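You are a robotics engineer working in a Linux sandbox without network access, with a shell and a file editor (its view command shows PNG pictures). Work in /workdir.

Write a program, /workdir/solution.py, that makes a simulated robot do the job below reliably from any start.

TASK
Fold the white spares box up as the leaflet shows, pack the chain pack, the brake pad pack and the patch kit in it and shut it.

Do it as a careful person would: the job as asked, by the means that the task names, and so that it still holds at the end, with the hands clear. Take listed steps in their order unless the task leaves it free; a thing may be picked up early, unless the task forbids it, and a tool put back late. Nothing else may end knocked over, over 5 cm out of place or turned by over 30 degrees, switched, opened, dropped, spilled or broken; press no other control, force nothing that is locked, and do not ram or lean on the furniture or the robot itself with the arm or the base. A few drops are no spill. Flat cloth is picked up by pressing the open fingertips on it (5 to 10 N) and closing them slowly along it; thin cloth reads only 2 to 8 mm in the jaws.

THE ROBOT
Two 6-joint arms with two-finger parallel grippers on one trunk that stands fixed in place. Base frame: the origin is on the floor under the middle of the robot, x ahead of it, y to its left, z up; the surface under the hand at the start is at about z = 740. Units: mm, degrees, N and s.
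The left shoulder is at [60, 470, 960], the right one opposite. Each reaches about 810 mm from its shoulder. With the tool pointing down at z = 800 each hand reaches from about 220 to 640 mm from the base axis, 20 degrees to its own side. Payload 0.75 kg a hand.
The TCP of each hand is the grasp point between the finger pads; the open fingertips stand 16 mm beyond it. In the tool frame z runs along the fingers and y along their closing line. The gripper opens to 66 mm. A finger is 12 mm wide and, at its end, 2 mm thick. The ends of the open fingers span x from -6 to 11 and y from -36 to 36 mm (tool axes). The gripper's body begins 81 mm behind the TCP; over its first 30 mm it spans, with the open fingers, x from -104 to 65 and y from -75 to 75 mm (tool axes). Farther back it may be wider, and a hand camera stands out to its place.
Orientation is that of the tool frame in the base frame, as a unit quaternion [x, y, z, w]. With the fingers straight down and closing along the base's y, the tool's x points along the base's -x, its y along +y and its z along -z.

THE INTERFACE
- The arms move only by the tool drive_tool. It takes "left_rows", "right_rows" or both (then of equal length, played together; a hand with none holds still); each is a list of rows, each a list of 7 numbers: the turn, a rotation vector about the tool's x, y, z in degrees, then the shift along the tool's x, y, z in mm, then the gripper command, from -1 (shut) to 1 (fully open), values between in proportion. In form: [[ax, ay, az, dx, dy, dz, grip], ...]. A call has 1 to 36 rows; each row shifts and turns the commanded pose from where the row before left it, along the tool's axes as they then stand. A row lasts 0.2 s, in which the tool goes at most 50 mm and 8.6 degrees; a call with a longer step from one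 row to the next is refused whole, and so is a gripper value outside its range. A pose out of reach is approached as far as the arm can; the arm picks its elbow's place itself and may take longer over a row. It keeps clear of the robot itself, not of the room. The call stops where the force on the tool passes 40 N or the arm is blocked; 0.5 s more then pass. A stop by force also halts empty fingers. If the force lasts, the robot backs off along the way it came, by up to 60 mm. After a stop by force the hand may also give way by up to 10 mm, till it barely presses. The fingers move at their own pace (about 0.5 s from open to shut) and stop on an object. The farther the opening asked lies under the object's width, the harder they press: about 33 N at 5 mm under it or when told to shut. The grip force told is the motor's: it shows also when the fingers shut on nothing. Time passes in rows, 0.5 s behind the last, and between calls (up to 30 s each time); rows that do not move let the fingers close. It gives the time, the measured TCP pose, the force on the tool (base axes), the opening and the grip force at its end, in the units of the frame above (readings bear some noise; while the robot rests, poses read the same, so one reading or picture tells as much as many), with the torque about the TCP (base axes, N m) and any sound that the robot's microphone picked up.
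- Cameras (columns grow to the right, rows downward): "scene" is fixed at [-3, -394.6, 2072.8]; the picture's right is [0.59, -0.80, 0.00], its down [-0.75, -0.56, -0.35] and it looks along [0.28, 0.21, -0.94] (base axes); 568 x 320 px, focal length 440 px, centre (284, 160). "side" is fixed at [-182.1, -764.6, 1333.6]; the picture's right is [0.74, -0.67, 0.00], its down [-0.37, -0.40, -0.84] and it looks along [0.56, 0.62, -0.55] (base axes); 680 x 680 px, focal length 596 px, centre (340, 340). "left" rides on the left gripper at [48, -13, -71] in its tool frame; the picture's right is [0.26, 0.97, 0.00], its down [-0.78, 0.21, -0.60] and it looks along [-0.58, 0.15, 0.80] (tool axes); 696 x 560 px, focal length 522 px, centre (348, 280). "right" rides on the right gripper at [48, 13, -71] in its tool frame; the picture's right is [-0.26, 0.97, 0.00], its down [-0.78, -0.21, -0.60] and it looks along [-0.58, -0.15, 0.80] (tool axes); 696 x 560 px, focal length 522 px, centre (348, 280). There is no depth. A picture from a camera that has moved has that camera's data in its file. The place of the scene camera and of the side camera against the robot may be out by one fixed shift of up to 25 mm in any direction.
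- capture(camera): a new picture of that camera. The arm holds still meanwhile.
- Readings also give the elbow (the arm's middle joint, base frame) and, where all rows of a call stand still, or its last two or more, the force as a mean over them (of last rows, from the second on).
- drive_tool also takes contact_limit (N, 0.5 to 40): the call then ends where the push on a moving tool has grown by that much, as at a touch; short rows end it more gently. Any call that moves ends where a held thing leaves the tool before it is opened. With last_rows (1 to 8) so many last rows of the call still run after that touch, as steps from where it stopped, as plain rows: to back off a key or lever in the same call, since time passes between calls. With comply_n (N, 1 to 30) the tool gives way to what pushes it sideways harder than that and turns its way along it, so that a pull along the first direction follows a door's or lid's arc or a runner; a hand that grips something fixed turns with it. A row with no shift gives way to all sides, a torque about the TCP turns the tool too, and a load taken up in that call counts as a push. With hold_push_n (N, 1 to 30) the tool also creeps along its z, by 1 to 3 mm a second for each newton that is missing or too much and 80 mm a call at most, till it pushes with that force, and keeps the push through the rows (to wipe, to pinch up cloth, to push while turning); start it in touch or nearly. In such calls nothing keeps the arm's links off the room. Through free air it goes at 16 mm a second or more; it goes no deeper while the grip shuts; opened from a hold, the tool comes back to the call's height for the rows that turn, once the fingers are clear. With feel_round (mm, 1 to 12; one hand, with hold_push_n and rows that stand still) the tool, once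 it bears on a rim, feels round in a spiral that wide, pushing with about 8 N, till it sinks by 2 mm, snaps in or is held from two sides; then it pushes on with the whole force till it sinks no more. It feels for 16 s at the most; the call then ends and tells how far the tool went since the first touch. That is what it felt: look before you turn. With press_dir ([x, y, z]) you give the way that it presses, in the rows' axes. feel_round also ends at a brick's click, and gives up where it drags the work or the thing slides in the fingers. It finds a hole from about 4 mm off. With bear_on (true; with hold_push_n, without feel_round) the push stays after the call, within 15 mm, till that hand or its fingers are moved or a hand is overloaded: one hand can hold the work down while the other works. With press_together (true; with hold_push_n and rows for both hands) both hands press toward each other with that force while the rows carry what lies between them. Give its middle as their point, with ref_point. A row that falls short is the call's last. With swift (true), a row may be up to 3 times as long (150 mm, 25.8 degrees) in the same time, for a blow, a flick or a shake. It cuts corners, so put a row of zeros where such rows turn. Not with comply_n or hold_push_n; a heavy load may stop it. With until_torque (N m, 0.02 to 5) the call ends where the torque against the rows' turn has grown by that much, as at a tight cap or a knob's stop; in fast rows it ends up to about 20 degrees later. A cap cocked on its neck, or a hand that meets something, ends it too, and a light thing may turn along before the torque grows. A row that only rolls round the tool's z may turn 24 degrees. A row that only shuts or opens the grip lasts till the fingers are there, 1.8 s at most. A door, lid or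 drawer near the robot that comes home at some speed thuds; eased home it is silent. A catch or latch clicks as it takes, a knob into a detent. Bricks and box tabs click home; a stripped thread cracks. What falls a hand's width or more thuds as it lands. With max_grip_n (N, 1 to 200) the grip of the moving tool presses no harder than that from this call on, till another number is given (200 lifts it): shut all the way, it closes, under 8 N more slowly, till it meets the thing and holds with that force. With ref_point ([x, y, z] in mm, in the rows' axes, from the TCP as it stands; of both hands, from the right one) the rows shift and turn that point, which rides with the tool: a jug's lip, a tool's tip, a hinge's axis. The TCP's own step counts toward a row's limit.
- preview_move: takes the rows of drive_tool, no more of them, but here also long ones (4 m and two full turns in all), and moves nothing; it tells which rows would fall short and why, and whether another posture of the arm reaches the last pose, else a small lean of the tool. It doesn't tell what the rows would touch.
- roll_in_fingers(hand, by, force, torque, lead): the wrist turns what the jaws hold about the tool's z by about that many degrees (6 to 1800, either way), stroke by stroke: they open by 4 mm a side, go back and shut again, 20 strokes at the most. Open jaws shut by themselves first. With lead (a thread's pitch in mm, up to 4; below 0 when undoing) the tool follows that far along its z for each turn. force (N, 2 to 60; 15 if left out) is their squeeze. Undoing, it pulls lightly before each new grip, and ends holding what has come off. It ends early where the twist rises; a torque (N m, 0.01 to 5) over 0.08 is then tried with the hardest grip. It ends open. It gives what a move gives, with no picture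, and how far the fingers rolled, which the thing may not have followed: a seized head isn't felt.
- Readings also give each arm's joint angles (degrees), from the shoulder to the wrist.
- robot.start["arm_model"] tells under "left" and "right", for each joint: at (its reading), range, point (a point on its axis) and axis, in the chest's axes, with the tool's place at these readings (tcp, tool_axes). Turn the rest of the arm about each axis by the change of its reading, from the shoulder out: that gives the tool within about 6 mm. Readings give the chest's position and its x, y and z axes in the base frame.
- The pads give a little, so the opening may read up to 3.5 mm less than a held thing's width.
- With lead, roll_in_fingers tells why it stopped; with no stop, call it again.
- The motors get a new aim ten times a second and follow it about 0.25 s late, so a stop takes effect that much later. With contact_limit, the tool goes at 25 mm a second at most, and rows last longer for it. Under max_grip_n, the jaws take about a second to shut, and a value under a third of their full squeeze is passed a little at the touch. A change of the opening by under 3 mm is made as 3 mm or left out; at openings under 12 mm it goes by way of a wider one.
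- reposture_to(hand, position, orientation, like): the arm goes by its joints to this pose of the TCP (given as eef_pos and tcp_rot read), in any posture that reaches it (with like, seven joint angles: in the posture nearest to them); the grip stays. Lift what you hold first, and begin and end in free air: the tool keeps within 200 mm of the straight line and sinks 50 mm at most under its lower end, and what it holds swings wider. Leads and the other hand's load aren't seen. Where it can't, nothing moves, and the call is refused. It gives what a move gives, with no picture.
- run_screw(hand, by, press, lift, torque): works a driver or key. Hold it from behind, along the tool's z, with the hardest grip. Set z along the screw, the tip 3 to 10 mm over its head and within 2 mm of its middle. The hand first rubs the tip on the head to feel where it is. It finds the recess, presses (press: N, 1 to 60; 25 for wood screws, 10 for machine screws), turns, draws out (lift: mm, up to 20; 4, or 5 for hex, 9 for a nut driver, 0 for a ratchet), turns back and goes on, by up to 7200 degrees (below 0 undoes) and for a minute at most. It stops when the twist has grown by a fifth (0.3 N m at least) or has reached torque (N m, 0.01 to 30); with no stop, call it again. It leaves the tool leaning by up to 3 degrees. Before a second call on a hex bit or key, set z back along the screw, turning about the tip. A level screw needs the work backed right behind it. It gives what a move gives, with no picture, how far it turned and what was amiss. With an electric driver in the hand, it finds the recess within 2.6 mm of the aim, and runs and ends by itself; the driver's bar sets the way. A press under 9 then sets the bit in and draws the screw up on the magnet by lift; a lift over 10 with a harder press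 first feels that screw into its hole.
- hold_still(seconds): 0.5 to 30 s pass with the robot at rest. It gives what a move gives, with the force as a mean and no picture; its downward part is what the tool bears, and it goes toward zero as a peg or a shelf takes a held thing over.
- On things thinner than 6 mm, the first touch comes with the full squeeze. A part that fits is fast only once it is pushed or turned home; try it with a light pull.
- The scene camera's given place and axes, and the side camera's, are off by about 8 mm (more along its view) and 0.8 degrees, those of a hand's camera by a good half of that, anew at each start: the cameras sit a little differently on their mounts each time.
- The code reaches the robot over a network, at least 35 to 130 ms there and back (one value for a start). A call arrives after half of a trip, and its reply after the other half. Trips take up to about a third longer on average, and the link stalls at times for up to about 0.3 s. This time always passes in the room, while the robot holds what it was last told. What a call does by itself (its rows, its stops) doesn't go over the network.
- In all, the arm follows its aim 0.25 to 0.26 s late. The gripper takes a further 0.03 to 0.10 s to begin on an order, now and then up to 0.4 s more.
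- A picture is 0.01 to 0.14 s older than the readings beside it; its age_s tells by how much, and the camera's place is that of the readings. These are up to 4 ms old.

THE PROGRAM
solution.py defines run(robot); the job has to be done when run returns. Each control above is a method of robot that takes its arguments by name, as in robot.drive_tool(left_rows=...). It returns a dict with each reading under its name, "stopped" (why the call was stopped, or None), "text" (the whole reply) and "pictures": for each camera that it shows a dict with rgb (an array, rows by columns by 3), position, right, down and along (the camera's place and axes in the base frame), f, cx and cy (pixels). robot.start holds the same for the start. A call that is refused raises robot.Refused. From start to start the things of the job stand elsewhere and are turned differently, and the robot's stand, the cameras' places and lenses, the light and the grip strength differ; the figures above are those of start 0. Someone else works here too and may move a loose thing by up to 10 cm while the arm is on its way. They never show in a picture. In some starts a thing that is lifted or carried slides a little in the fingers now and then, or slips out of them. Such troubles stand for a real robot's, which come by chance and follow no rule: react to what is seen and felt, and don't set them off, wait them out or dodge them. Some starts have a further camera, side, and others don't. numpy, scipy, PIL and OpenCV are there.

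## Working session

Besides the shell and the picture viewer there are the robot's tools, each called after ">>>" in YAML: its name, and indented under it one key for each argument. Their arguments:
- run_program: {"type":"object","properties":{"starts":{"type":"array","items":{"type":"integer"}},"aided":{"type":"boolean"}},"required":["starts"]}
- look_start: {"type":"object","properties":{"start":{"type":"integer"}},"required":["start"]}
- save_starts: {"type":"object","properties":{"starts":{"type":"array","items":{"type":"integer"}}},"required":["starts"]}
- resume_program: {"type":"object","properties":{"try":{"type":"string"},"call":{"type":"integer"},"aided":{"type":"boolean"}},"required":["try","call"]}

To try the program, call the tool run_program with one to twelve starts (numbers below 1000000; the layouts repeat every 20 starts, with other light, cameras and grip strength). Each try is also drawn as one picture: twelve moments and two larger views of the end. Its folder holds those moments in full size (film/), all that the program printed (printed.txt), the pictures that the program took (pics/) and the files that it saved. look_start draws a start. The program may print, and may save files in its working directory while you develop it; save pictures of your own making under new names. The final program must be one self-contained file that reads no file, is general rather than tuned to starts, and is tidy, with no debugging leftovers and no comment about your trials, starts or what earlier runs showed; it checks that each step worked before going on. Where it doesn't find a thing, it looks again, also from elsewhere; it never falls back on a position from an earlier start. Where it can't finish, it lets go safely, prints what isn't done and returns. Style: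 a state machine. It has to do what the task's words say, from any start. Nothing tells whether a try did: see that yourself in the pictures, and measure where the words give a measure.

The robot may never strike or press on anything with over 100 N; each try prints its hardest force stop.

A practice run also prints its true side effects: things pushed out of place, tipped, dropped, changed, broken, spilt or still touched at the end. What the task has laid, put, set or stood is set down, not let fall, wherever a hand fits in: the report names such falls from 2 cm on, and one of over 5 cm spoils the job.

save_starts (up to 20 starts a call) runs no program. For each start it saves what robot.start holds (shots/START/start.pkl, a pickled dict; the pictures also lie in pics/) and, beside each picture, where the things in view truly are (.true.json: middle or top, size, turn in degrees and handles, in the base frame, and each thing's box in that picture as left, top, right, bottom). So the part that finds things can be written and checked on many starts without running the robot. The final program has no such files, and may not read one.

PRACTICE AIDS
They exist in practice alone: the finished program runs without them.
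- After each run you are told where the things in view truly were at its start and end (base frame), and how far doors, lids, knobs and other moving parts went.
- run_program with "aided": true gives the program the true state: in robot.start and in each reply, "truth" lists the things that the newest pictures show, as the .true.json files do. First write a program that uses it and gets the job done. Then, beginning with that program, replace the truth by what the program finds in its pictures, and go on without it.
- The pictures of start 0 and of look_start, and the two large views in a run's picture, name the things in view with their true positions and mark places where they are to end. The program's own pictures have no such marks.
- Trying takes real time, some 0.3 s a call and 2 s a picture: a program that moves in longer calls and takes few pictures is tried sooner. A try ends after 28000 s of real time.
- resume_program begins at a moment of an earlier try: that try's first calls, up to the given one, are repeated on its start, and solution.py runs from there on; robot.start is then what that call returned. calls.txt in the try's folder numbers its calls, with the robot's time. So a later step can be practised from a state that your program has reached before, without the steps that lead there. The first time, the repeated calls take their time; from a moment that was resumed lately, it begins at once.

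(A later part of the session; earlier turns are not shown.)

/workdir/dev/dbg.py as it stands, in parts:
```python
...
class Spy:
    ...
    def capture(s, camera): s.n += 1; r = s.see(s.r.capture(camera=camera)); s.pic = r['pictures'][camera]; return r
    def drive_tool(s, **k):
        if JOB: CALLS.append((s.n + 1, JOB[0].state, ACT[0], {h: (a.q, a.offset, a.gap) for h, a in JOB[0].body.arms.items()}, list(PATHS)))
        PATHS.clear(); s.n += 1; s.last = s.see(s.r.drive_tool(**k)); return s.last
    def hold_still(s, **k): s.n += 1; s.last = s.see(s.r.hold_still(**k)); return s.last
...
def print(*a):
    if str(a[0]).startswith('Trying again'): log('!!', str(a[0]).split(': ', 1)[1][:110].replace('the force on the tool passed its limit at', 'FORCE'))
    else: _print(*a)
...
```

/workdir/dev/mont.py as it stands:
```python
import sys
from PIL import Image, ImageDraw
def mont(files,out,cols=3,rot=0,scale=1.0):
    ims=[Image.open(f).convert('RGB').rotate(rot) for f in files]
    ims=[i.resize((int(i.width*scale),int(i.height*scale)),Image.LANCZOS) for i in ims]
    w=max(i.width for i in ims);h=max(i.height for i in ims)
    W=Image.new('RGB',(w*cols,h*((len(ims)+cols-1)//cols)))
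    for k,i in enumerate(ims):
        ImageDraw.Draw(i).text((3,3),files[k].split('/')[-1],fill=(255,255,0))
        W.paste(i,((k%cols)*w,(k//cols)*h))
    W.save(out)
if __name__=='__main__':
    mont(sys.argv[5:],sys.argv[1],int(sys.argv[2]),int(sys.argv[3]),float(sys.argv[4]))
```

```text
truly, parts that move: white spares box front wall turns from 90 (shut) to 0 (open) degrees: -0 at the start, -2.3 to 90.5 on the way, 89.5 at the end; white spares box left side turns from 90 (shut) to 0 (open) degrees: 0 at the start, 0 to 148.2 on the way, 89.5 at the end; white spares box wall top turns from 90 (shut) to 0 (open) degrees: -0 at the start, -0.1 to 135.1 on the way, 90.2 at the end; white spares box left front ear turns from 90 (shut) to 0 (open) degrees: -0 at the start, -27.8 to 150 on the way, 89.6 at the end; white spares box back wall turns from 90 (shut) to 0 (open) degrees: -0 at the start, -0.6 to 90.6 on the way, 87.7 at the end; white spares box inner wall turns from 90 (shut) to 0 (open) degrees: -0 at the start, -0 to 102.2 on the way, 89 at the end; white spares box right side turns from 90 (shut) to 0 (open) degrees: 0 at the start, 0 to 146.5 on the way, 89.4 at the end; white spares box right front ear turns from 90 (shut) to 0 (open) degrees: -0 at the start, -24.1 to 150.4 on the way, 89.6 at the end
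The box is folded, packed and shut.

start 239: the program ran to its end; ended at 1426 s after 607 calls; force stops 1, the hardest at 44 N; side effects: none; picture: runs/122_start239/film.png
truly, at the start (base frame, mm): white spares box middle [366.0, -224.0, 741.0], turned -180.0 degrees; chain pack middle [461.0, 97.0, 759.0], turned -106.0 degrees; white spares box inside top [366.0, -225.0, 743.0], turned -180.0 degrees; brake pad pack middle [377.0, 123.0, 758.0], turned -110.0 degrees; patch kit middle [296.0, 149.0, 758.0], turned -113.0 degrees; white spares box front wall middle [366.0, -115.0, 741.0], turned to -0.0 degrees (shut 90.0, open 0.0); white spares box wall top middle [366.0, -85.0, 741.0], turned to -0.0 degrees (shut 90.0, open 0.0); white spares box inner wall middle [365.0, -56.0, 741.0], turned to -0.0 degrees (shut 90.0, open 0.0); white spares box left front ear middle [489.0, -116.0, 741.0], turned to -0.0 degrees (shut 90.0, open 0.0); white spares box left side middle [489.0, -223.0, 741.0], turned to 0.0 degrees (shut 90.0, open 0.0); white spares box right front ear middle [243.0, -116.0, 741.0], turned to -0.0 degrees (shut 90.0, open 0.0); white spares box right side middle [243.0, -224.0, 741.0], turned to 0.0 degrees (shut 90.0, open 0.0); white spares box back wall middle [366.0, -332.0, 741.0], turned to -0.0 degrees (shut 90.0, open 0.0); spares board middle [377.0, 123.0, 744.0], turned -108.0 degrees; white spares box left back ear middle [489.0, -331.0, 741.0], turned to 0.0 degrees (shut 90.0, open 0.0); white spares box right back ear middle [243.0, -331.0, 741.0], turned to 0.0 degrees (shut 90.0, open 0.0)
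truly, at the end (base frame, mm): white spares box middle [340.0, -116.0, 741.0], turned 178.0 degrees; chain pack middle [391.0, -121.0, 753.0], turned -93.0 degrees; white spares box inside top [340.0, -118.0, 743.0], turned 178.0 degrees; brake pad pack middle [282.0, -107.0, 752.0], turned -91.0 degrees; patch kit middle [335.0, -110.0, 752.0], turned -92.0 degrees; white spares box back wall middle [337.0, -199.0, 768.0], turned to 87.8 degrees (shut 90.0, open 0.0); white spares box right back ear middle [270.0, -192.0, 768.0], turned to 89.8 degrees (shut 90.0, open 0.0); white spares box left back ear middle [404.0, -197.0, 768.0], turned to 89.5 degrees (shut 90.0, open 0.0); spares board middle [377.0, 123.0, 744.0], turned -108.0 degrees; white spares box lid middle [340.0, -123.0, 791.0], turned to 94.7 degrees (shut 90.0, open 0.0); white spares box right lid wing middle [249.0, -117.0, 771.0], turned to 93.4 degrees (shut 90.0, open 0.0); white spares box right side middle [244.0, -112.0, 768.0], turned to 89.7 degrees (shut 90.0, open 0.0); white spares box wall top middle [343.0, -38.0, 795.0], turned to 82.1 degrees (shut 90.0, open 0.0); white spares box left lid wing middle [431.0, -124.0, 771.0], turned to 93.3 degrees (shut 90.0, open 0.0); white spares box left side middle [437.0, -120.0, 768.0], turned to 89.7 degrees (shut 90.0, open 0.0); white spares box right front ear middle [276.0, -35.0, 768.0], turned to 89.6 degrees (shut 90.0, open 0.0)
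truly, parts that move: white spares box front wall turns from 90 (shut) to 0 (open) degrees: -0 at the start, -2.4 to 91 on the way, 89.5 at the end; white spares box wall top turns from 90 (shut) to 0 (open) degrees: -0 at the start, -0.1 to 131.6 on the way, 82.1 at the end; white spares box inner wall turns from 90 (shut) to 0 (open) degrees: -0 at the start, -0 to 107.4 on the way, 97.1 at the end; white spares box left front ear turns from 90 (shut) to 0 (open) degrees: -0 at the start, -20.4 to 150.4 on the way, 89.6 at the end; white spares box left side turns from 90 (shut) to 0 (open) degrees: 0 at the start, 0 to 145.1 on the way, 89.7 at the end; white spares box right front ear turns from 90 (shut) to 0 (open) degrees: -0 at the start, -19.5 to 151.1 on the way, 89.6 at the end; white spares box right side turns from 90 (shut) to 0 (open) degrees: 0 at the start, 0 to 144.8 on the way, 89.7 at the end; white spares box back wall turns from 90 (shut) to 0 (open) degrees: -0 at the start, -7.1 to 90.5 on the way, 87.8 at the end
Trying again to fold the lid's wings: stopped in row 11 (right hand): the force on the tool passed its limit at 44 N (the readings are from after the stop); the commanded pose is now the measured one
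Trying again to pack the three spares: the brake pad pack is not squarely between the fingers
The box is folded, packed and shut.

start 240: the program ran to its end; ended at 1477 s after 637 calls; force stops 0; side effects: none; picture: runs/122_start240/film.png
truly, at the start (base frame, mm): white spares box middle [374.0, -262.0, 741.0], turned -176.0 degrees; chain pack middle [496.0, 101.0, 759.0], turned -104.0 degrees; white spares box inside top [374.0, -264.0, 743.0], turned -176.0 degrees; brake pad pack middle [411.0, 125.0, 758.0], turned -108.0 degrees; patch kit middle [329.0, 148.0, 758.0], turned -111.0 degrees; white spares box front wall middle [367.0, -154.0, 741.0], turned to -0.0 degrees (shut 90.0, open 0.0); white spares box wall top middle [365.0, -124.0, 741.0], turned to -0.0 degrees (shut 90.0, open 0.0); white spares box left side middle [497.0, -254.0, 741.0], turned to 0.0 degrees (shut 90.0, open 0.0); white spares box left front ear middle [489.0, -146.0, 741.0], turned to -0.0 degrees (shut 90.0, open 0.0); white spares box inner wall middle [363.0, -95.0, 741.0], turned to -0.0 degrees (shut 90.0, open 0.0); white spares box right side middle [251.0, -271.0, 741.0], turned to 0.0 degrees (shut 90.0, open 0.0); white spares box back wall middle [382.0, -370.0, 741.0], turned to -0.0 degrees (shut 90.0, open 0.0); white spares box right front ear middle [244.0, -163.0, 741.0], turned to -0.0 degrees (shut 90.0, open 0.0); white spares box left back ear middle [504.0, -361.0, 741.0], turned to 0.0 degrees (shut 90.0, open 0.0); white spares box right back ear middle [259.0, -378.0, 741.0], turned to 0.0 degrees (shut 90.0, open 0.0); box leaflet middle [695.0, -225.0, 873.0], turned -89.0 degrees
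truly, at the end (base frame, mm): white spares box middle [345.0, -124.0, 741.0], turned 176.0 degrees; chain pack middle [401.0, -126.0, 753.0], turned -94.0 degrees; white spares box inside top [345.0, -125.0, 743.0], turned 176.0 degrees; brake pad pack middle [293.0, -111.0, 752.0], turned -93.0 degrees; patch kit middle [346.0, -113.0, 752.0], turned -94.0 degrees; white spares box back wall middle [340.0, -206.0, 768.0], turned to 87.7 degrees (shut 90.0, open 0.0); white spares box right back ear middle [273.0, -197.0, 768.0], turned to 90.3 degrees (shut 90.0, open 0.0); white spares box left back ear middle [407.0, -206.0, 768.0], turned to 90.3 degrees (shut 90.0, open 0.0); white spares box lid middle [345.0, -131.0, 793.0], turned to 93.2 degrees (shut 90.0, open 0.0); spares board middle [411.0, 125.0, 744.0], turned -106.0 degrees; white spares box right lid wing middle [254.0, -122.0, 773.0], turned to 92.9 degrees (shut 90.0, open 0.0); white spares box right side middle [248.0, -117.0, 768.0], turned to 89.6 degrees (shut 90.0, open 0.0); white spares box wall top middle [350.0, -45.0, 795.0], turned to 85.2 degrees (shut 90.0, open 0.0); white spares box left lid wing middle [436.0, -133.0, 773.0], turned to 92.5 degrees (shut 90.0, open 0.0); white spares box left side middle [442.0, -130.0, 768.0], turned to 89.6 degrees (shut 90.0, open 0.0); white spares box right front ear middle [283.0, -41.0, 768.0], turned to 89.6 degrees (shut 90.0, open 0.0)
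truly, parts that move: white spares box front wall turns from 90 (shut) to 0 (open) degrees: -0 at the start, -1.5 to 90.5 on the way, 89.5 at the end; white spares box wall top turns from 90 (shut) to 0 (open) degrees: -0 at the start, -0.1 to 134.2 on the way, 85.2 at the end; white spares box left side turns from 90 (shut) to 0 (open) degrees: 0 at the start, 0 to 147.7 on the way, 89.6 at the end; white spares box left front ear turns from 90 (shut) to 0 (open) degrees: -0 at the start, -27.6 to 150.1 on the way, 89.6 at the end; white spares box inner wall turns from 90 (shut) to 0 (open) degrees: -0 at the start, -0 to 107.1 on the way, 94 at the end; white spares box right side turns from 90 (shut) to 0 (open) degrees: 0 at the start, 0 to 144.5 on the way, 89.6 at the end; white spares box back wall turns from 90 (shut) to 0 (open) degrees: -0 at the start, -0.8 to 90.5 on the way, 87.7 at the end; white spares box right front ear turns from 90 (shut) to 0 (open) degrees: -0 at the start, -18.7 to 150 on the way, 89.6 at the end
The box is folded, packed and shut.
```

View /workdir/runs/122_start232/film.png

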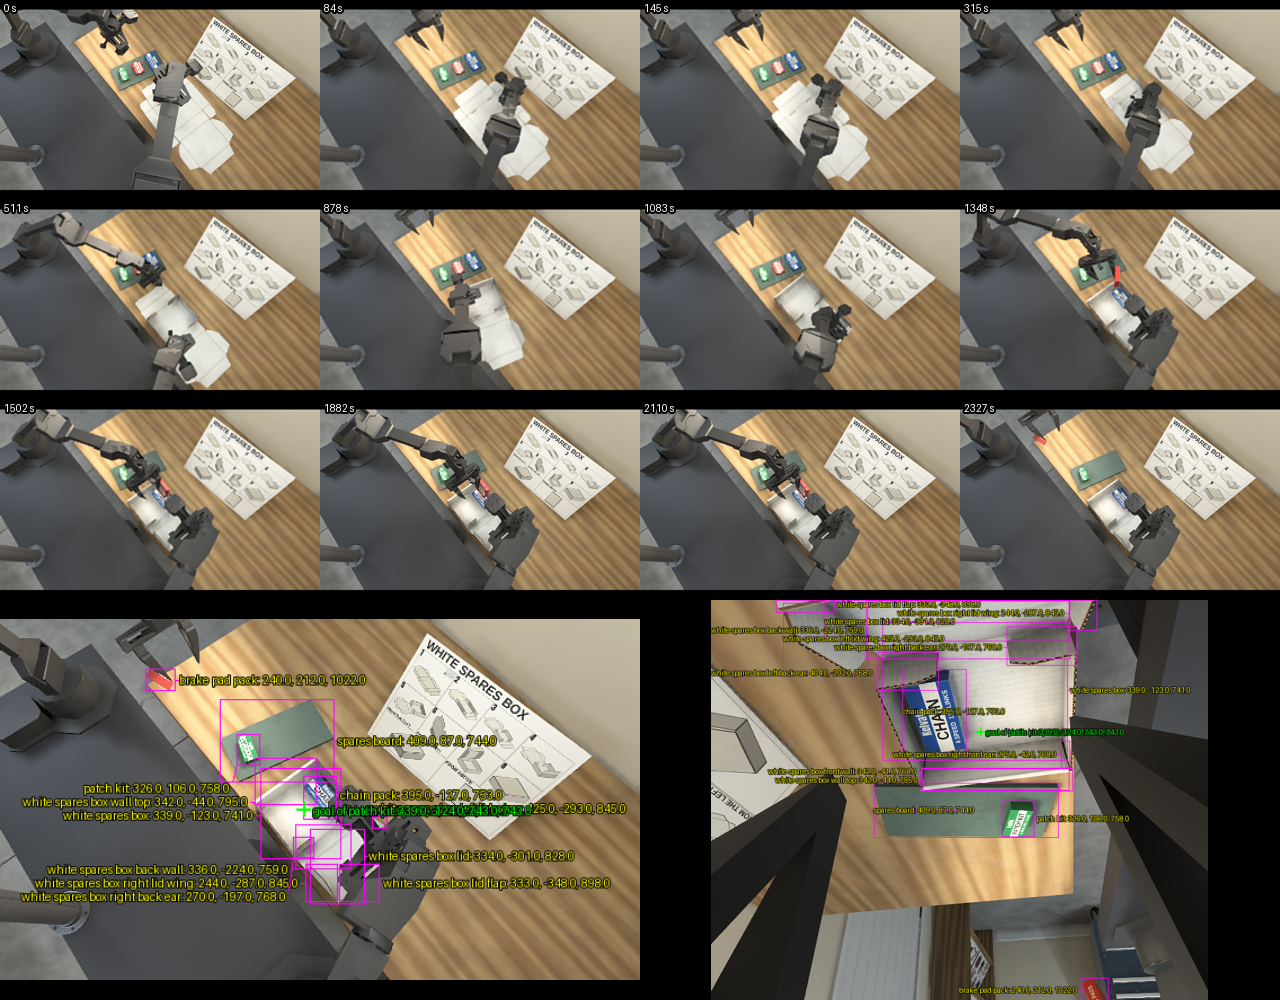

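```bash
cd /workdir
ls runs/122_start232 runs/122_start232/pics | head -30; ls runs/122_start232/pics | wc -l; wc -l runs/122_start232/calls.txt; ls runs/122_start232/pics | tail -260 | head -60 | tr '\n' ' '
```

```text
runs/122_start232:
calls.txt
film
film.png
pics
printed.txt
solution.py

runs/122_start232/pics:
000_left.json
000_left.png
000_right.json
000_right.png
000_scene.json
000_scene.png
000_side.json
000_side.png
003_scene.json
003_scene.png
004_left.json
004_left.png
005_right.json
005_right.png
006_right.json
006_right.png
009_right.json
009_right.png
011_left.json
011_left.png
014_left.json
690
984 runs/122_start232/calls.txt
680_left.json 680_left.png 682_left.json 682_left.png 690_left.json 690_left.png 691_right.json 691_right.png 692_right.json 692_right.png 696_left.json 696_left.png 697_scene.json 697_scene.png 699_left.json 699_left.png 702_left.json 702_left.png 705_left.json 705_left.png 707_left.json 707_left.png 709_left.json 709_left.png 711_left.json 711_left.png 713_left.json 713_left.png 715_left.json 715_left.png 723_left.json 723_left.png 724_right.json 724_right.png 725_right.json 725_right.png 728_left.json 728_left.png 729_scene.json 729_scene.png 731_left.json 731_left.png 734_left.json 734_left.png 737_left.json 737_left.png 739_left.json 739_left.png 741_left.json 741_left.png 743_left.json 743_left.png 745_left.json 745_left.png 747_left.json 747_left.png 755_left.json 755_left.png 756_right.json 756_right.png 
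```

```bash
cd /workdir && awk '$2>1285 && $2<1375' runs/122_start232/calls.txt | tr '\n' ';'; echo; ls runs/122_start232/pics/*.png | sed 's/.*\///' | awk -F_ '$1>=480 && $1<=600' | tr '\n' ' '; cat dev/peek.py.txt; ls runs/122_start232/film
```

```text
547 1290.2 s drive_tool;548 1290.2 s capture;549 1298.4 s drive_tool;550 1303.6 s drive_tool;551 1303.7 s capture;552 1306.0 s drive_tool;553 1306.1 s capture;554 1308.9 s drive_tool;555 1309.0 s capture;556 1311.3 s drive_tool;557 1311.3 s capture;558 1316.0 s drive_tool;559 1316.1 s capture;560 1318.3 s drive_tool;561 1318.4 s capture;562 1326.5 s drive_tool;563 1327.5 s drive_tool;564 1331.1 s drive_tool;565 1332.7 s drive_tool;566 1333.5 s reposture_to;567 1334.3 s reposture_to;568 1338.3 s drive_tool;569 1338.4 s capture;570 1338.5 s capture;571 1339.8 s capture;572 1347.7 s drive_tool;573 1350.1 s drive_tool;574 1350.2 s capture;575 1350.5 s capture;576 1352.5 s drive_tool;577 1352.6 s capture;578 1360.9 s drive_tool;579 1366.1 s drive_tool;580 1366.2 s capture;581 1374.4 s drive_tool;
480_right.png 482_right.png 488_left.png 489_right.png 491_right.png 497_left.png 498_right.png 500_right.png 506_left.png 507_right.png 509_right.png 518_left.png 519_right.png 521_right.png 527_left.png 528_right.png 532_left.png 536_right.png 545_right.png 547_right.png 554_right.png 559_left.png 560_right.png 562_scene.png 565_left.png 567_left.png 572_right.png 577_right.png 578_scene.png 580_left.png 582_left.png 592_left.png 593_right.png 594_right.png 597_left.png 598_scene.png 600_left.png def run(robot):
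    s = robot.start
    print(s["text"][:1500])
    for t in s.get("truth") or []:
        if 'box' in t['name'] and 'leaflet' not in t['name']: print(t['name'][16:], t.get('now', (t.get('centre'), t.get('yaw'))), end='; ')
00_0s.png
01_84s.png
02_145s.png
03_315s.png
04_511s.png
05_878s.png
06_1083s.png
07_1348s.png
08_1502s.png
09_1882s.png
10_2110s.png
11_2327s.png
```

```bash
cd /workdir && P=runs/122_start232/pics; python3 dev/mont.py tmp/m.png 3 0 0.7 $P/562_scene.png $P/565_left.png $P/567_left.png $P/572_right.png $P/577_right.png $P/578_scene.png $P/580_left.png $P/582_left.png $P/592_left.png; sed -n '515,575p' runs/122_start232/calls.txt | tr '\n' ';'
```

```text
515 1230.6 s drive_tool;516 1233.4 s drive_tool;517 1233.5 s capture;518 1235.4 s drive_tool;519 1236.8 s drive_tool;520 1237.8 s drive_tool;521 1239.5 s drive_tool;522 1239.6 s capture;523 1240.0 s capture;524 1242.7 s drive_tool;525 1242.8 s capture;526 1244.7 s drive_tool;527 1244.8 s capture;528 1246.8 s drive_tool;529 1248.2 s drive_tool;530 1249.3 s hold_still;531 1250.4 s hold_still;532 1251.5 s hold_still;533 1253.1 s drive_tool;534 1253.9 s reposture_to;535 1254.7 s reposture_to;536 1262.5 s drive_tool;537 1262.6 s capture;538 1262.7 s capture;539 1263.9 s capture;540 1271.8 s drive_tool;541 1274.2 s drive_tool;542 1274.3 s capture;543 1274.6 s capture;544 1276.6 s drive_tool;545 1276.7 s capture;546 1285.0 s drive_tool;547 1290.2 s drive_tool;548 1290.2 s capture;549 1298.4 s drive_tool;550 1303.6 s drive_tool;551 1303.7 s capture;552 1306.0 s drive_tool;553 1306.1 s capture;554 1308.9 s drive_tool;555 1309.0 s capture;556 1311.3 s drive_tool;557 1311.3 s capture;558 1316.0 s drive_tool;559 1316.1 s capture;560 1318.3 s drive_tool;561 1318.4 s capture;562 1326.5 s drive_tool;563 1327.5 s drive_tool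;564 1331.1 s drive_tool;565 1332.7 s drive_tool;566 1333.5 s reposture_to;567 1334.3 s reposture_to;568 1338.3 s drive_tool;569 1338.4 s capture;570 1338.5 s capture;571 1339.8 s capture;572 1347.7 s drive_tool;573 1350.1 s drive_tool;574 1350.2 s capture;575 1350.5 s capture;
```

View /workdir/tmp/m.png

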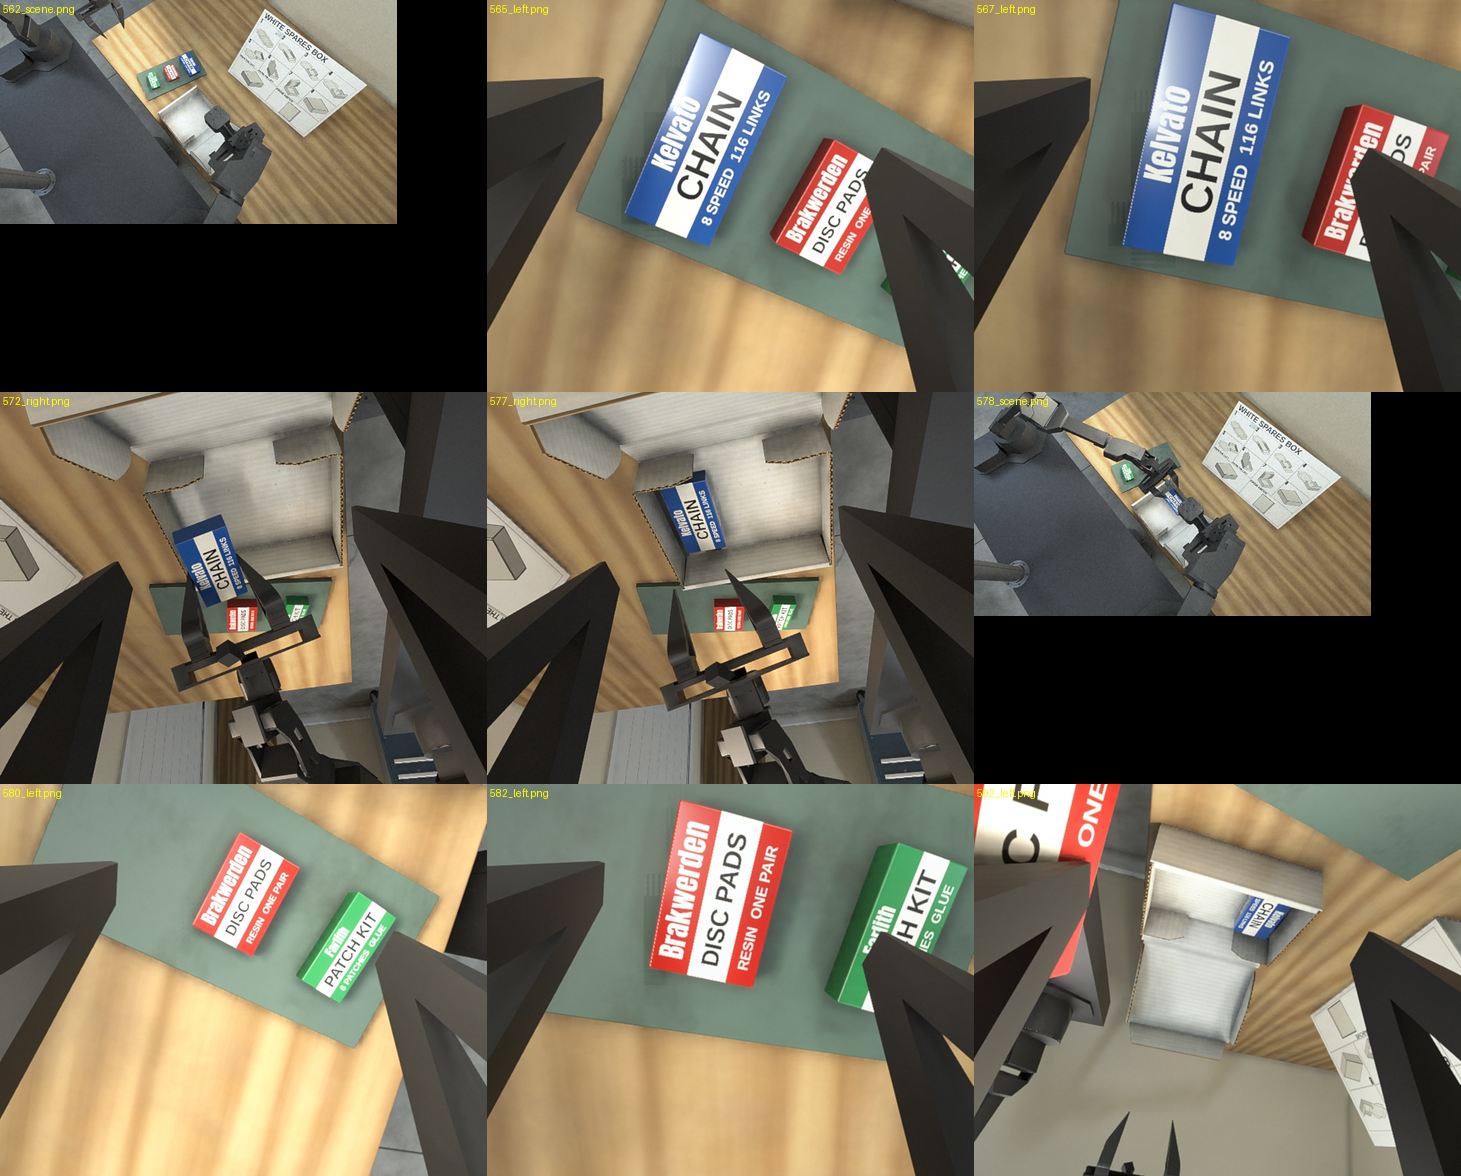

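```bash
cd /workdir && sed -n 1,249p dev/c_motion.py
```

```text
# ---------------------------------------------------------------- moving the arms

STIFFNESS = vec(1.6, 4.6, 3.9, 0.8, 1.1, 0.75)              # N m for a degree of each joint
LAG_BAND = vec(0.3, 0.63, 0.47, 0.18, 0.16, 0.3)            # degrees by which friction holds a joint back
STAND_X, STAND_TOP = 176.0, 848.0                           # the robot's own stand, with a margin
BOARD_Y, PACK_TOP = -15.0, 769.0                            # the packs lie to the left of this
NO_PUSH = np.zeros(3)
GRIPPER_BODY = {hand: np.vstack(gripper_parts(hand, 0)[4:]) for hand in HANDS}


class Setback(Exception):
    """A step went wrong in a way that a new look and a new try may mend."""


class OutOfReach(Setback):
    """An arm can't get to where it is needed."""


class Pose:
    """A gripper pose, given by the place of one fingertip (finger -1 or 1) or of the point between them (0).

    `push` is the force that this point is to exert, `grip` the opening asked for where it isn't `gap`,
    and `pace` the millimetres of a row on the way here.
    """

    def __init__(self, tip, R, gap, finger=0, push=NO_PUSH, grip=None, pace=25.0):
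        lever = R @ (TIP + EY * finger * gap / 2)
        self.tcp, self.R, self.gap, self.pace = tip - lever, R, gap, pace
        self.wrench = np.r_[push, np.cross(lever, push)]
        self.grip = gap if grip is None else grip
        self.sudden = grip is not None

    def tip(self, finger=0):
        return self.tcp + self.R @ (TIP + EY * finger * self.gap / 2)

    def shifted(self, shift, pace=25.0):
        return Pose(self.tip() + shift, self.R, self.gap, grip=self.grip if self.sudden else None, pace=pace)

    def rows_from(self, start):
        turn = np.linalg.norm(to_rotvec(start.R.T @ self.R))
        return max(1, int(np.ceil(max(np.linalg.norm(self.tcp - start.tcp) / self.pace, turn / min(self.pace / 2, 6.5),
                                      np.linalg.norm((self.wrench - start.wrench)[:3]) / 6) - 1e-6)))

    def steps_from(self, start, count):
        turn = to_rotvec(start.R.T @ self.R)
        for t in np.arange(1, count + 1) / count:
            yield (start.tcp + (self.tcp - start.tcp) * t, start.R @ from_rotvec(turn * t),
                   start.wrench + (self.wrench - start.wrench) * t,
                   self.grip if self.sudden or start.sudden else start.grip + (self.grip - start.grip) * t)


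def sag(hand, q):
    """The degrees by which each joint has to be asked for more, for the arm's own weight."""
    p, R, points, axes = chain(hand, q)
    weights = ((points[2], 4.9, 2), (points[3], 3.7, 3), (p - 115 * R[:, 2], 4.9, 6))
    return sum(w * (np.cross(at - points, EZ) * axes).sum(1) * (np.arange(6) < joints)
               for at, w, joints in weights) / 1000 / STIFFNESS


class Arm:
    """One arm: what it reads, where it truly is and what it has been told."""

    def __init__(self, hand, readings):
        self.hand = hand
        self.offset, self.bias = np.zeros(6), np.zeros(6)
        self.read(readings)
        self.restart(self.read_pose)

    def read(self, readings):
        hand = self.hand
        self.read_pose = vec(*readings[hand + "_eef_pos"]), Rotation.from_quat(readings[hand + "_tcp_rot"]).as_matrix()
        self.read_q = np.delete(vec(*readings[hand + "_joint angles"]), 2)
        self.gap, self.squeeze = readings[hand + "_finger_gap"], readings[hand + "_grip_force"]
        self.force = vec(*readings[hand + "_wrist_force"])

    def restart(self, told):
        self.told = told
        self.aim, self.lag = self.pose(), np.zeros(6)

    @property
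    def q(self):
        return self.read_q + self.offset

    def pose(self):
        p, R = chain(self.hand, self.q)[:2]
        return Pose(p + R @ TIP, R, self.gap)

    def recalibrate(self, offset):
        """Takes new joint offsets; the pose last aimed at moves with them, since the arm doesn't."""
        (p0, R0), (p1, R1) = (chain(self.hand, self.read_q + o)[:2] for o in (self.offset, offset))
        self.aim.tcp, self.aim.R = self.aim.tcp + p1 - p0, R1 @ R0.T @ self.aim.R
        self.offset = offset.copy()

    def follow(self, poses, q=None):
        """The joint angles along these poses, or None where the arm can't go through them."""
        path = []
        for start, end in zip(poses[:1] + poses, poses):
            count = 1 + int(np.linalg.norm(to_rotvec(start.R.T @ end.R)) / 6)
            for tcp, R, _, _ in end.steps_from(start, count):
                q = joints_for(self.hand, tcp, R, q)
                if q is None or (path and abs(q - path[-1]).max() > 45):
                    return None
                parts = GRIPPER_BODY[self.hand] @ R.T + tcp
                floor = np.where(parts[:, 0] < STAND_X, STAND_TOP, np.where(parts[:, 1] > BOARD_Y, PACK_TOP + 6, BENCH + 4))
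                if (parts[:, 2] < floor).any():
                    return None
                path.append(q)

    def strain(self, poses):
        """How awkward these poses are: the wrist's travel, its nearness to its limits and the arm's stretch."""
        path = self.follow(poses)
        if path is None:
            return np.inf
        return (abs(np.diff(path[:, 3:], axis=0)).sum() / 3 + 8 * max(0, 15 - abs(path[:, 4]).min())
                + 3 * max(0, abs(path[:, [3, 5]]).max() - 150) + 3 * max(0, 45 - path[:, 2].min()))

    def rows(self, steps):
        """Rows of drive_tool for these steps, allowing for the joints' offsets, friction and give."""
        q, lag, (p, R), rows = self.q, self.lag, self.told, []
        moved = np.zeros(6)
        for tcp, axes, wrench, grip in steps:
            goal = joints_for(self.hand, tcp, axes, q)
            if goal is None:
                raise OutOfReach("a pose is out of reach")
            change = goal - q
            moved = np.where(change * moved > 0, moved, 0) + change
            lag = np.clip(lag + 4 * change, -LAG_BAND, LAG_BAND)
            give = jacobian(self.hand, goal).T @ (wrench * np.repeat((np.degrees(1), 1), 3)) / 1000 / STIFFNESS
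            q = goal
            PATHS.append((self.hand, goal, grip)) #dev
            told_q = goal - self.offset + sag(self.hand, goal) + self.bias + lag + give
            to_p, to_R = chain(self.hand, told_q)[:2]
            turn, shift = to_rotvec(R.T @ to_R), R.T @ (to_p - p)
            turn, shift = (a * min(1, most / max(np.linalg.norm(a), 1e-9)) for a, most in ((turn, 8.5), (shift, 49)))
            rows.append([float(a) for a in (*turn, *shift, np.clip(2 * grip / FULL_GAP - 1, -1, 1))])
            p, R = p + R @ shift, R @ from_rotvec(turn)
        return rows, ((p, R), told_q, lag, moved)

    def settle(self, plan, touching):
        """Notes what was told, and learns from where the arm came to rest in free air."""
        self.told, told_q, self.lag, moved = plan
        if not touching:
            LAGS.append((self.hand, self.q, told_q - self.read_q - sag(self.hand, self.q), moved, self.bias, self.force)) #dev
            lag = told_q - self.read_q - sag(self.hand, self.q) - self.bias
            surprise = np.where(abs(moved) > 1.0, 0.4 * (lag - self.lag), lag - lag.clip(-LAG_BAND, LAG_BAND))
            bias = np.clip(self.bias + surprise, -1.5, 1.5)
            self.lag, self.bias = np.clip(lag + self.bias - bias, -LAG_BAND, LAG_BAND), bias


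class Body:
    """Both arms, and the calls that move them."""

    def __init__(self, robot):
        self.robot = robot
        self.arms = {hand: Arm(hand, robot.start) for hand in HANDS}
        self.clicks = 0

    def note(self, reply):
        for arm in self.arms.values():
            arm.read(reply)
        self.clicks += sum(line.count("click") for line in reply["text"].split("\n") if "heard" in line)

    def dwell(self, seconds):
        self.note(self.robot.hold_still(seconds=seconds))

    def grip(self, hand, *poses, force=200):
        """Shuts the fingers in these poses and waits till they bear on something or have come to rest."""
        arm = self.arms[hand]
        self.work(hand, *poses, max_grip_n=force)
        before = np.inf
        while arm.squeeze < 5 and before - arm.gap > 0.3:
            before = arm.gap
            self.dwell(0.5)

    def anchor(self, hand):
        """Tells an arm in free air to go where it is, so that its command is known."""
        arm = self.arms[hand]
        p, R = chain(hand, arm.read_q + sag(hand, arm.q))[:2]
        self.note(self.robot.reposture_to(hand=hand, position=p.tolist(), like=np.insert(arm.read_q, 2, 0).tolist(),
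                                          orientation=Rotation.from_matrix(R).as_quat().tolist()))
        arm.restart((p, R))

    def play(self, steps, aims, touching, harmless, options):
        """Runs the steps in calls of drive_tool. A stop that reads as `harmless` ends a call but not the move.

        Where one arm would meet the other, the hands first go back the way that they came.
        """
        while any(steps.values()):
            plans = {hand: self.arms[hand].rows(steps[hand][:36]) for hand in steps}
            reply = self.robot.drive_tool(**{hand + "_rows": rows for hand, (rows, _) in plans.items()}, **options)
            self.note(reply)
            done = 36
            if reply["stopped"] or "out of reach" in reply["text"]:
                for hand in steps:
                    self.arms[hand].restart(self.arms[hand].read_pose)
                meeting = re.search(r"row (\d+): the arm would meet the other", reply["text"])
                if meeting and aims:
                    log('MEET') #dev
                    self.play({hand: rest[:int(meeting[1])][-2::-1] for hand, rest in steps.items()}, {}, touching, harmless, options)
                pause = re.search(rf"row (\d+).*({harmless})", reply["stopped"] or "")
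                if not pause or not touching:
                    log(*(l[:200] for l in reply["text"].split("\n") if "reach" in l)) #dev
                    raise Setback(reply["stopped"]) if reply["stopped"] else OutOfReach("a pose is out of reach")
                done = int(pause[1])
                log(f'({pause[2]})') #dev
            else:
                for hand, (_, plan) in plans.items():
                    self.arms[hand].settle(plan, touching)
            steps = {hand: rest[done:] for hand, rest in steps.items()}
        for hand, aim in aims.items():
            self.arms[hand].aim = copy.copy(aim)

    def together(self, paths, touching=False, harmless="left the tool", **options):
        """Moves the hands straight from pose to pose, in step."""
        steps, aims = {hand: [] for hand in paths}, {hand: self.arms[hand].aim for hand in paths}
        for poses in zip(*paths.values()):
            count = max(pose.rows_from(aims[hand]) for hand, pose in zip(paths, poses))
            for hand, pose in zip(paths, poses):
                steps[hand] += pose.steps_from(aims[hand], count)
                aims[hand] = pose
        self.play(steps, aims, touching, harmless, options)

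    def move(self, hand, *poses, **options):
        self.together({hand: poses}, **options)

    def work(self, hand, *poses, **options):
        """Moves in touch with card, which may spring out of the fingers meanwhile."""
        self.together({hand: poses}, touching=True, **options)

    def leave(self, hand, *poses, **options):
        """Moves out of touch. The joints' friction may set off a stop by force on the way, and the move goes on after it."""
        self.work(hand, *poses, harmless="left the tool|force", **options)

    def travel(self, hand, pose, height):
        """Goes to a pose by way of a height, turning the joints evenly in between."""
        arm = self.arms[hand]
        start, end = (p.shifted(EZ * max(0, height - p.tip()[2]), 35) for p in (arm.aim, pose))
        q0, q1 = arm.follow([start], arm.q), arm.follow([end])
        if q0 is None or q1 is None:
            raise OutOfReach("a pose is out of reach")
        way = [arm.aim, start]
        for t in np.linspace(0, 1, 2 + int(abs(q1 - q0).max() / 5))[1:]:
            p, R = chain(hand, (q0 + (q1 - q0) * t)[0])[:2]
            tip = p + R @ TIP
            way.append(Pose(np.r_[tip[:2], max(tip[2], height)], R, pose.gap, grip=pose.grip, pace=40))
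        self.move(hand, *way[1:], pose)
```

```bash
cd /workdir && cat dev/b_wpacks.py; cat dev/fresh.py; cat dev/build.sh; cat dev/z.py; cat dev/t2.py
```

```text
# ---------------------------------------------------------------- finding the packs

PACKS = {"chain pack": vec(105, 52, 20), "patch kit": vec(75, 36, 19), "brake pad pack": vec(70, 48, 18)}
BOARD, FLOOR = BENCH + 9, BENCH + CARD


class Pack:
    """A pack as it rests: its length, width and height, the middle of its underside and the direction of its length."""

    def __init__(self, size, foot, yaw, score=0.0):
        self.size, self.foot, self.yaw, self.score = size, foot, yaw, score
        self.R = rot(EZ, yaw)

    def corners(self):
        return self.foot + cuboid((-0.5, 0.5), (-0.5, 0.5), (0, 1)) * self.size @ self.R.T

    def outline(self, eye):
        """Points on the edges seen from the eye, the way out of the pack at each, and which lie on its silhouette."""
        points, outward, rim = [], [], []
        for axis, side in ((0, 1), (0, -1), (1, 1), (1, -1)):
            out, along = side * self.R[:, axis], self.R[:, 1 - axis]
            line = self.foot + out * self.size[axis] / 2 + along * self.size[1 - axis] * np.linspace(-0.44, 0.44, 10)[:, None]
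            face_shows = unit(eye - line[5]) @ out > 0.12
            for height in (self.size[2], 0)[:1 + face_shows]:
                points += list(line + height * EZ)
                outward += [out] * len(line)
                rim += [height == 0 or not face_shows] * len(line)
        return np.array(points), np.array(outward), np.array(rim)


def tint(view, name):
    """How much each pixel has this pack's colour (0 to 1), and the picture in logarithms."""
    logs = cv2.GaussianBlur(np.log(view.rgb + 12), (0, 0), 0.8)
    r, g, b = np.moveaxis(logs, 2, 0)
    lead = {"chain pack": np.minimum(b - r, 2 * (b - g) + 0.05) - 0.04, "patch kit": g - np.maximum(r, b) - 0.12,
            "brake pad pack": r - g - 1.5 * np.maximum(g - b, 0) - 0.06}[name]
    return np.clip(lead / 0.3, 0, 1) * (view.hidden == 0), logs


def spot_pack(view, name):
    """Where on the bench this pack's colour is thickest, or None."""
    grid = cuboid(np.arange(170, 720, 3.0), np.arange(-560, 560, 3.0), (BOARD + 12,))
    share = np.nan_to_num(sample(tint(view, name)[0], view.project(grid)))
    rows = len(np.unique(grid[:, 0]))
    share = cv2.GaussianBlur(share.reshape(rows, -1), (0, 0), PACKS[name][0] / 12).ravel()
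    return grid[share.argmax()] if share.max() > 0.04 else None


def fit_pack(view, name, size, spot, levels):
    """The pack near this spot whose edges and colour fit the picture best, resting at one of these levels."""
    colour, logs = tint(view, name)
    layers = np.dstack([logs, colour])
    layers[view.hidden > 0] = np.nan
    last_pixel = np.add(layers.shape[1::-1], 1)

    def best(pack, step, steps, turns):
        blurred = np.pad(cv2.GaussianBlur(layers, (0, 0), 0.4 * step * view.f / np.linalg.norm(spot - view.position)),
                         ((1, 1), (1, 1), (0, 0)), constant_values=np.nan)
        shifts = cuboid(*[step * np.arange(-steps, steps + 1)] * 2, (0,))
        found = []
        for turn in turns:
            points, outward, rim = Pack(size, pack.foot, pack.yaw + turn).outline(view.position)
            pixels = ((view.project(points + side * outward + shifts[:, None]).astype(int) + 1).clip(0, last_pixel)
                      for side in (-step - 0.3, step + 0.3))
            within, without = (blurred[p[..., 1], p[..., 0]] for p in pixels)
            edge = np.tanh(2 * np.linalg.norm((within - without)[..., :3], axis=2))
            scores = np.nan_to_num(edge + 0.5 * within[..., 3] - without[..., 3] * rim, nan=0.3).mean(1)
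            found.append(Pack(size, pack.foot + shifts[scores.argmax()], pack.yaw + turn, scores.max()))
        return max(found, key=lambda p: p.score)

    def at_level(pack, level):
        ray = pack.foot + pack.size[2] * EZ - view.position
        return Pack(size, pack.foot + ray * (level - pack.foot[2]) / ray[2], pack.yaw)
    rough = best(Pack(size, vec(*spot[:2], levels[0]), 0), 3.0, int(size[0] / 7.5), np.arange(0, 180, 6))
    closer = (best(at_level(rough, level), 1.3, 4, np.arange(-4.5, 5, 1.5)) for level in levels)
    return max((best(pack, 0.6, 2, (-0.8, 0, 0.8)) for pack in closer), key=lambda p: p.score)
def fresh(job, state, **T):
    """Starts from a resumed moment with the hands free: belief set by hand, then looks."""
    S = job.sight
    for h in HANDS: job.body.anchor(h); S.learn_mount(h)
    for k, x in T.items(): S.expect(k, x, 3 if k in 'xy' else 1 if k == 'yaw' else 1.5)
    job.body.robot.T = {**T, **job.body.robot.T}
    S.look('right'); S.look('left')
    job.lookout.stand_by('right'); S.look('right'); job.lookout.stand_by('left'); S.look('left')
    for u, v, spin in ((20, 60, 90), (20, -120, -80), (-40, 0, 0)):
        tip = S.box.at(u, v, 170)
        if job.lookout.go("right", [Pose(tip, rot(EZ, spin) @ DOWN, FULL_GAP), Pose(tip, leaning("right", tip, 25), FULL_GAP)]): S.look("right")
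    job.state, job.unsure = state, True
#!/bin/bash
# build.sh extra.py [checkpoint.pkl]
cd /workdir/dev; cat [a-h]_*.py dbg.py $1 > ../solution.py
if [ -n "$2" ]; then python3 - $2 <<'P' >> ../solution.py
import sys,base64,zlib,pickle
d=pickle.load(open('/workdir/runs/'+sys.argv[1],'rb')); d=pickle.dumps(d.get('state',d)); print('CKPT =',base64.b64encode(zlib.compress(d))); print('resume at call',pickle.loads(d)['n'],file=sys.stderr)
P
fi
python3 -m py_compile ../solution.py
STOP='done'
def fresh(job, state, **T):
    """Starts from a resumed moment with the hands free: belief set by hand, then looks."""
    S = job.sight
    for h in HANDS: job.body.anchor(h); S.learn_mount(h)
    for k, x in T.items(): S.expect(k, x, 3 if k in 'xy' else 1 if k == 'yaw' else 1.5)
    job.body.robot.T = {**T, **job.body.robot.T}
    S.look('right'); S.look('left')
    job.lookout.stand_by('right'); S.look('right'); job.lookout.stand_by('left'); S.look('left')
    for u, v, spin in ((20, 60, 90), (20, -120, -80), (-40, 0, 0)):
        tip = S.box.at(u, v, 170)
        if job.lookout.go("right", [Pose(tip, rot(EZ, spin) @ DOWN, FULL_GAP), Pose(tip, leaning("right", tip, 25), FULL_GAP)]): S.look("right")
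    job.state, job.unsure = state, True
STOP = 'rim'
def begin(job):
    fresh(job, 'ears', x=371, y=-246, yaw=-1, **{'far side': 88, 'near side': 86, 'far front ear': -13, 'near front ear': -12, 'far back ear': -13, 'near back ear': -10})
    hold, F, n = job.folds.hold_down, job.folds, [0]
    def close(spot, panel):
        if spot[0] < 0 or n[0] >= 2: return hold(spot, panel)
        n[0] += 1
        def plan(box):
            tip = box.at(*((52, 165), (62, 150))[n[0] - 1], CARD, panel)
            return [Pose(tip, leaning("left", tip, (21, 26)[n[0] - 1], 145), 0)]
        F.approach("left", plan, [(0,)]); F.press("left", plan(job.sight.box)[0], 12)
    F.hold_down = close
```

```bash
cd /workdir && cat > solution.py <<'EOF'
import numpy as np
def show(tag, s):
    print(tag, 't', s['time_s'], 'pos', s['left_eef_pos'], 'rot', s['left_tcp_rot'], 'F', s['left_wrist_force'], 'gap', s['left_finger_gap'], 'sq', s['left_grip_force'], 'stopped', s.get('stopped'))
    for t in s.get("truth") or []:
        if 'brake' in t['name']: print('   ', {k: v for k, v in t.items() if k not in ('box',)})
def run(robot):
    show('start', robot.start)
    show('cap', {**robot.start, **robot.capture(camera='left')})
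    robot.capture(camera='right'); robot.capture(camera='scene')
    show('grip', robot.drive_tool(left_rows=[[0,0,0,0,0,0,-1]], max_grip_n=12))
    robot.capture(camera='left')
    for i in range(3):
        show('hold', robot.hold_still(seconds=0.5)); robot.capture(camera='left')
EOF
```

```text
(no output)
```

>>> resume_program:
  try: "122_start232"
  call: 528
  aided: true

```text
start 232: the program ran to its end; ended at 1256 s after 11 calls; force stops 0; side effects: none; picture: runs/123_start232/film.png
truly, at the start (base frame, mm): white spares box middle [422.0, -220.0, 741.0], turned 177.0 degrees; chain pack middle [494.0, 67.0, 759.0], turned -102.0 degrees; white spares box inside top [422.0, -222.0, 743.0], turned 177.0 degrees; brake pad pack middle [408.0, 87.0, 758.0], turned -105.0 degrees; patch kit middle [326.0, 106.0, 758.0], turned -109.0 degrees; spares board middle [408.0, 87.0, 744.0], turned -103.0 degrees; white spares box right side middle [299.0, -214.0, 741.0], turned to 0.0 degrees (shut 90.0, open 0.0); white spares box right front ear middle [305.0, -106.0, 741.0], turned to -0.0 degrees (shut 90.0, open 0.0); white spares box front wall middle [428.0, -112.0, 741.0], turned to -0.0 degrees (shut 90.0, open 0.0); white spares box right back ear middle [293.0, -321.0, 741.0], turned to 0.0 degrees (shut 90.0, open 0.0); white spares box back wall middle [416.0, -329.0, 741.0], turned to -0.0 degrees (shut 90.0, open 0.0); white spares box wall top middle [429.0, -83.0, 741.0], turned to -0.0 degrees (shut 90.0, open 0.0); white spares box inner wall middle [431.0, -53.0, 741.0], turned to -0.0 degrees (shut 90.0, open 0.0); white spares box left side middle [545.0, -227.0, 741.0], turned to 0.0 degrees (shut 90.0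, open 0.0); white spares box left front ear middle [551.0, -120.0, 741.0], turned to -0.0 degrees (shut 90.0, open 0.0); white spares box left back ear middle [539.0, -335.0, 741.0], turned to 0.0 degrees (shut 90.0, open 0.0)
truly, at the end (base frame, mm): white spares box middle [339.0, -123.0, 741.0], turned 178.0 degrees; chain pack middle [395.0, -127.0, 753.0], turned -92.0 degrees; white spares box inside top [339.0, -124.0, 743.0], turned 178.0 degrees; brake pad pack middle [463.0, 56.0, 758.0], turned -105.0 degrees; patch kit middle [326.0, 106.0, 758.0], turned -109.0 degrees; spares board middle [408.0, 87.0, 744.0], turned -103.0 degrees; white spares box left front ear middle [409.0, -46.0, 768.0], turned to 89.6 degrees (shut 90.0, open 0.0); white spares box lid flap middle [333.0, -348.0, 898.0], turned to 75.4 degrees (shut 90.0, open 0.0); white spares box front wall middle [342.0, -41.0, 768.0], turned to 89.5 degrees (shut 90.0, open 0.0); white spares box wall top middle [342.0, -44.0, 795.0], turned to 83.0 degrees (shut 90.0, open 0.0); white spares box inner wall middle [342.0, -48.0, 769.0], turned to 96.2 degrees (shut 90.0, open 0.0); white spares box right front ear middle [275.0, -42.0, 768.0], turned to 89.6 degrees (shut 90.0, open 0.0); white spares box right lid wing middle [244.0, -287.0, 845.0], turned to 94.4 degrees (shut 90.0, open 0.0); white spares box lid middle [334.0, -301.0, 828.0], turned to 0.1 degrees (shut 90.0, open 0.0); white spares box left side middle [436.0, -126.0, 768.0], turned to 89.9 degrees (shut 90.0, open 0.0); white spares box left lid wing middle [425.0, -293.0, 845.0], turned to 93.7 degrees (shut 90.0, open 0.0)
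truly, parts that move: white spares box right side turns from 90 (shut) to 0 (open) degrees: 0 at the start, 0 to 146.6 on the way, 90.1 at the end; white spares box right front ear turns from 90 (shut) to 0 (open) degrees: -0 at the start, -24.5 to 150.7 on the way, 89.6 at the end; white spares box front wall turns from 90 (shut) to 0 (open) degrees: -0 at the start, -1.9 to 90.4 on the way, 89.5 at the end; white spares box right back ear turns from 90 (shut) to 0 (open) degrees: 0 at the start, -24.8 to 158.2 on the way, 93.2 at the end; white spares box back wall turns from 90 (shut) to 0 (open) degrees: -0 at the start, -4.4 to 90.5 on the way, 41.7 at the end; white spares box wall top turns from 90 (shut) to 0 (open) degrees: -0 at the start, -0.1 to 135.9 on the way, 83 at the end; white spares box inner wall turns from 90 (shut) to 0 (open) degrees: -0 at the start, -0 to 107.6 on the way, 96.2 at the end; white spares box left side turns from 90 (shut) to 0 (open) degrees: 0 at the start, 0 to 148.6 on the way, 89.9 at the end
start t 1246.8 pos [417.0, 94.9, 788.0] rot [-0.609, 0.76, -0.127, -0.187] F [-4.2, 5.6, 13.6] gap 64.8 sq 0.1 stopped None
    {'name': 'brake pad pack', 'centre': [460.0, 58.0, 758.0], 'size': [70.0, 48.0, 18.0], 'yaw': -102.0, 'tilt': 0, 'foot_top_z': [749.0, 767.0]}
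cap t 1246.8 pos [417.0, 94.9, 788.0] rot [-0.609, 0.76, -0.127, -0.187] F [-4.2, 5.6, 13.6] gap 64.8 sq 0.1 stopped None
    {'name': 'brake pad pack', 'centre': [460.0, 58.0, 758.0], 'size': [70.0, 48.0, 18.0], 'yaw': -102.0, 'tilt': 0, 'foot_top_z': [749.0, 767.0]}
grip t 1251.9 pos [414.5, 96.1, 775.8] rot [-0.612, 0.76, -0.119, -0.186] F [1.4, 0.0, 0.7] gap 0.0 sq 6.0 stopped None
    {'name': 'brake pad pack', 'centre': [463.0, 56.0, 758.0], 'size': [70.0, 48.0, 18.0], 'yaw': -105.0, 'tilt': 0, 'foot_top_z': [749.0, 767.0]}
hold t 1253.1 pos [414.3, 96.2, 775.6] rot [-0.612, 0.76, -0.119, -0.186] F [1.0, -0.5, 0.9] gap 0.0 sq 4.9 stopped None
    {'name': 'brake pad pack', 'centre': [463.0, 56.0, 758.0], 'size': [70.0, 48.0, 18.0], 'yaw': -105.0, 'tilt': 0, 'foot_top_z': [749.0, 767.0]}
hold t 1254.3 pos [414.1, 96.2, 775.4] rot [-0.611, 0.76, -0.118, -0.186] F [1.2, -0.7, 0.3] gap 0.0 sq 6.1 stopped None
    {'name': 'brake pad pack', 'centre': [463.0, 56.0, 758.0], 'size': [70.0, 48.0, 18.0], 'yaw': -105.0, 'tilt': 0, 'foot_top_z': [749.0, 767.0]}
hold t 1255.5 pos [414.0, 96.2, 775.2] rot [-0.611, 0.76, -0.118, -0.186] F [1.2, -0.6, 0.8] gap 0.0 sq 5.8 stopped None
    {'name': 'brake pad pack', 'centre': [463.0, 56.0, 758.0], 'size': [70.0, 48.0, 18.0], 'yaw': -105.0, 'tilt': 0, 'foot_top_z': [749.0, 767.0]}
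```

```bash
cd /workdir && ls runs/123_start232/pics/*.png | sed 's/.*\///' | tail -12 | tr '\n' ' '; P=runs/123_start232/pics; python3 dev/mont.py tmp/m.png 3 0 0.6 $(ls $P/*.png | tail -7 | head -6)
```

```text
586_left.png 587_right.png 588_scene.png 590_left.png 592_left.png 594_left.png 596_left.png 
```

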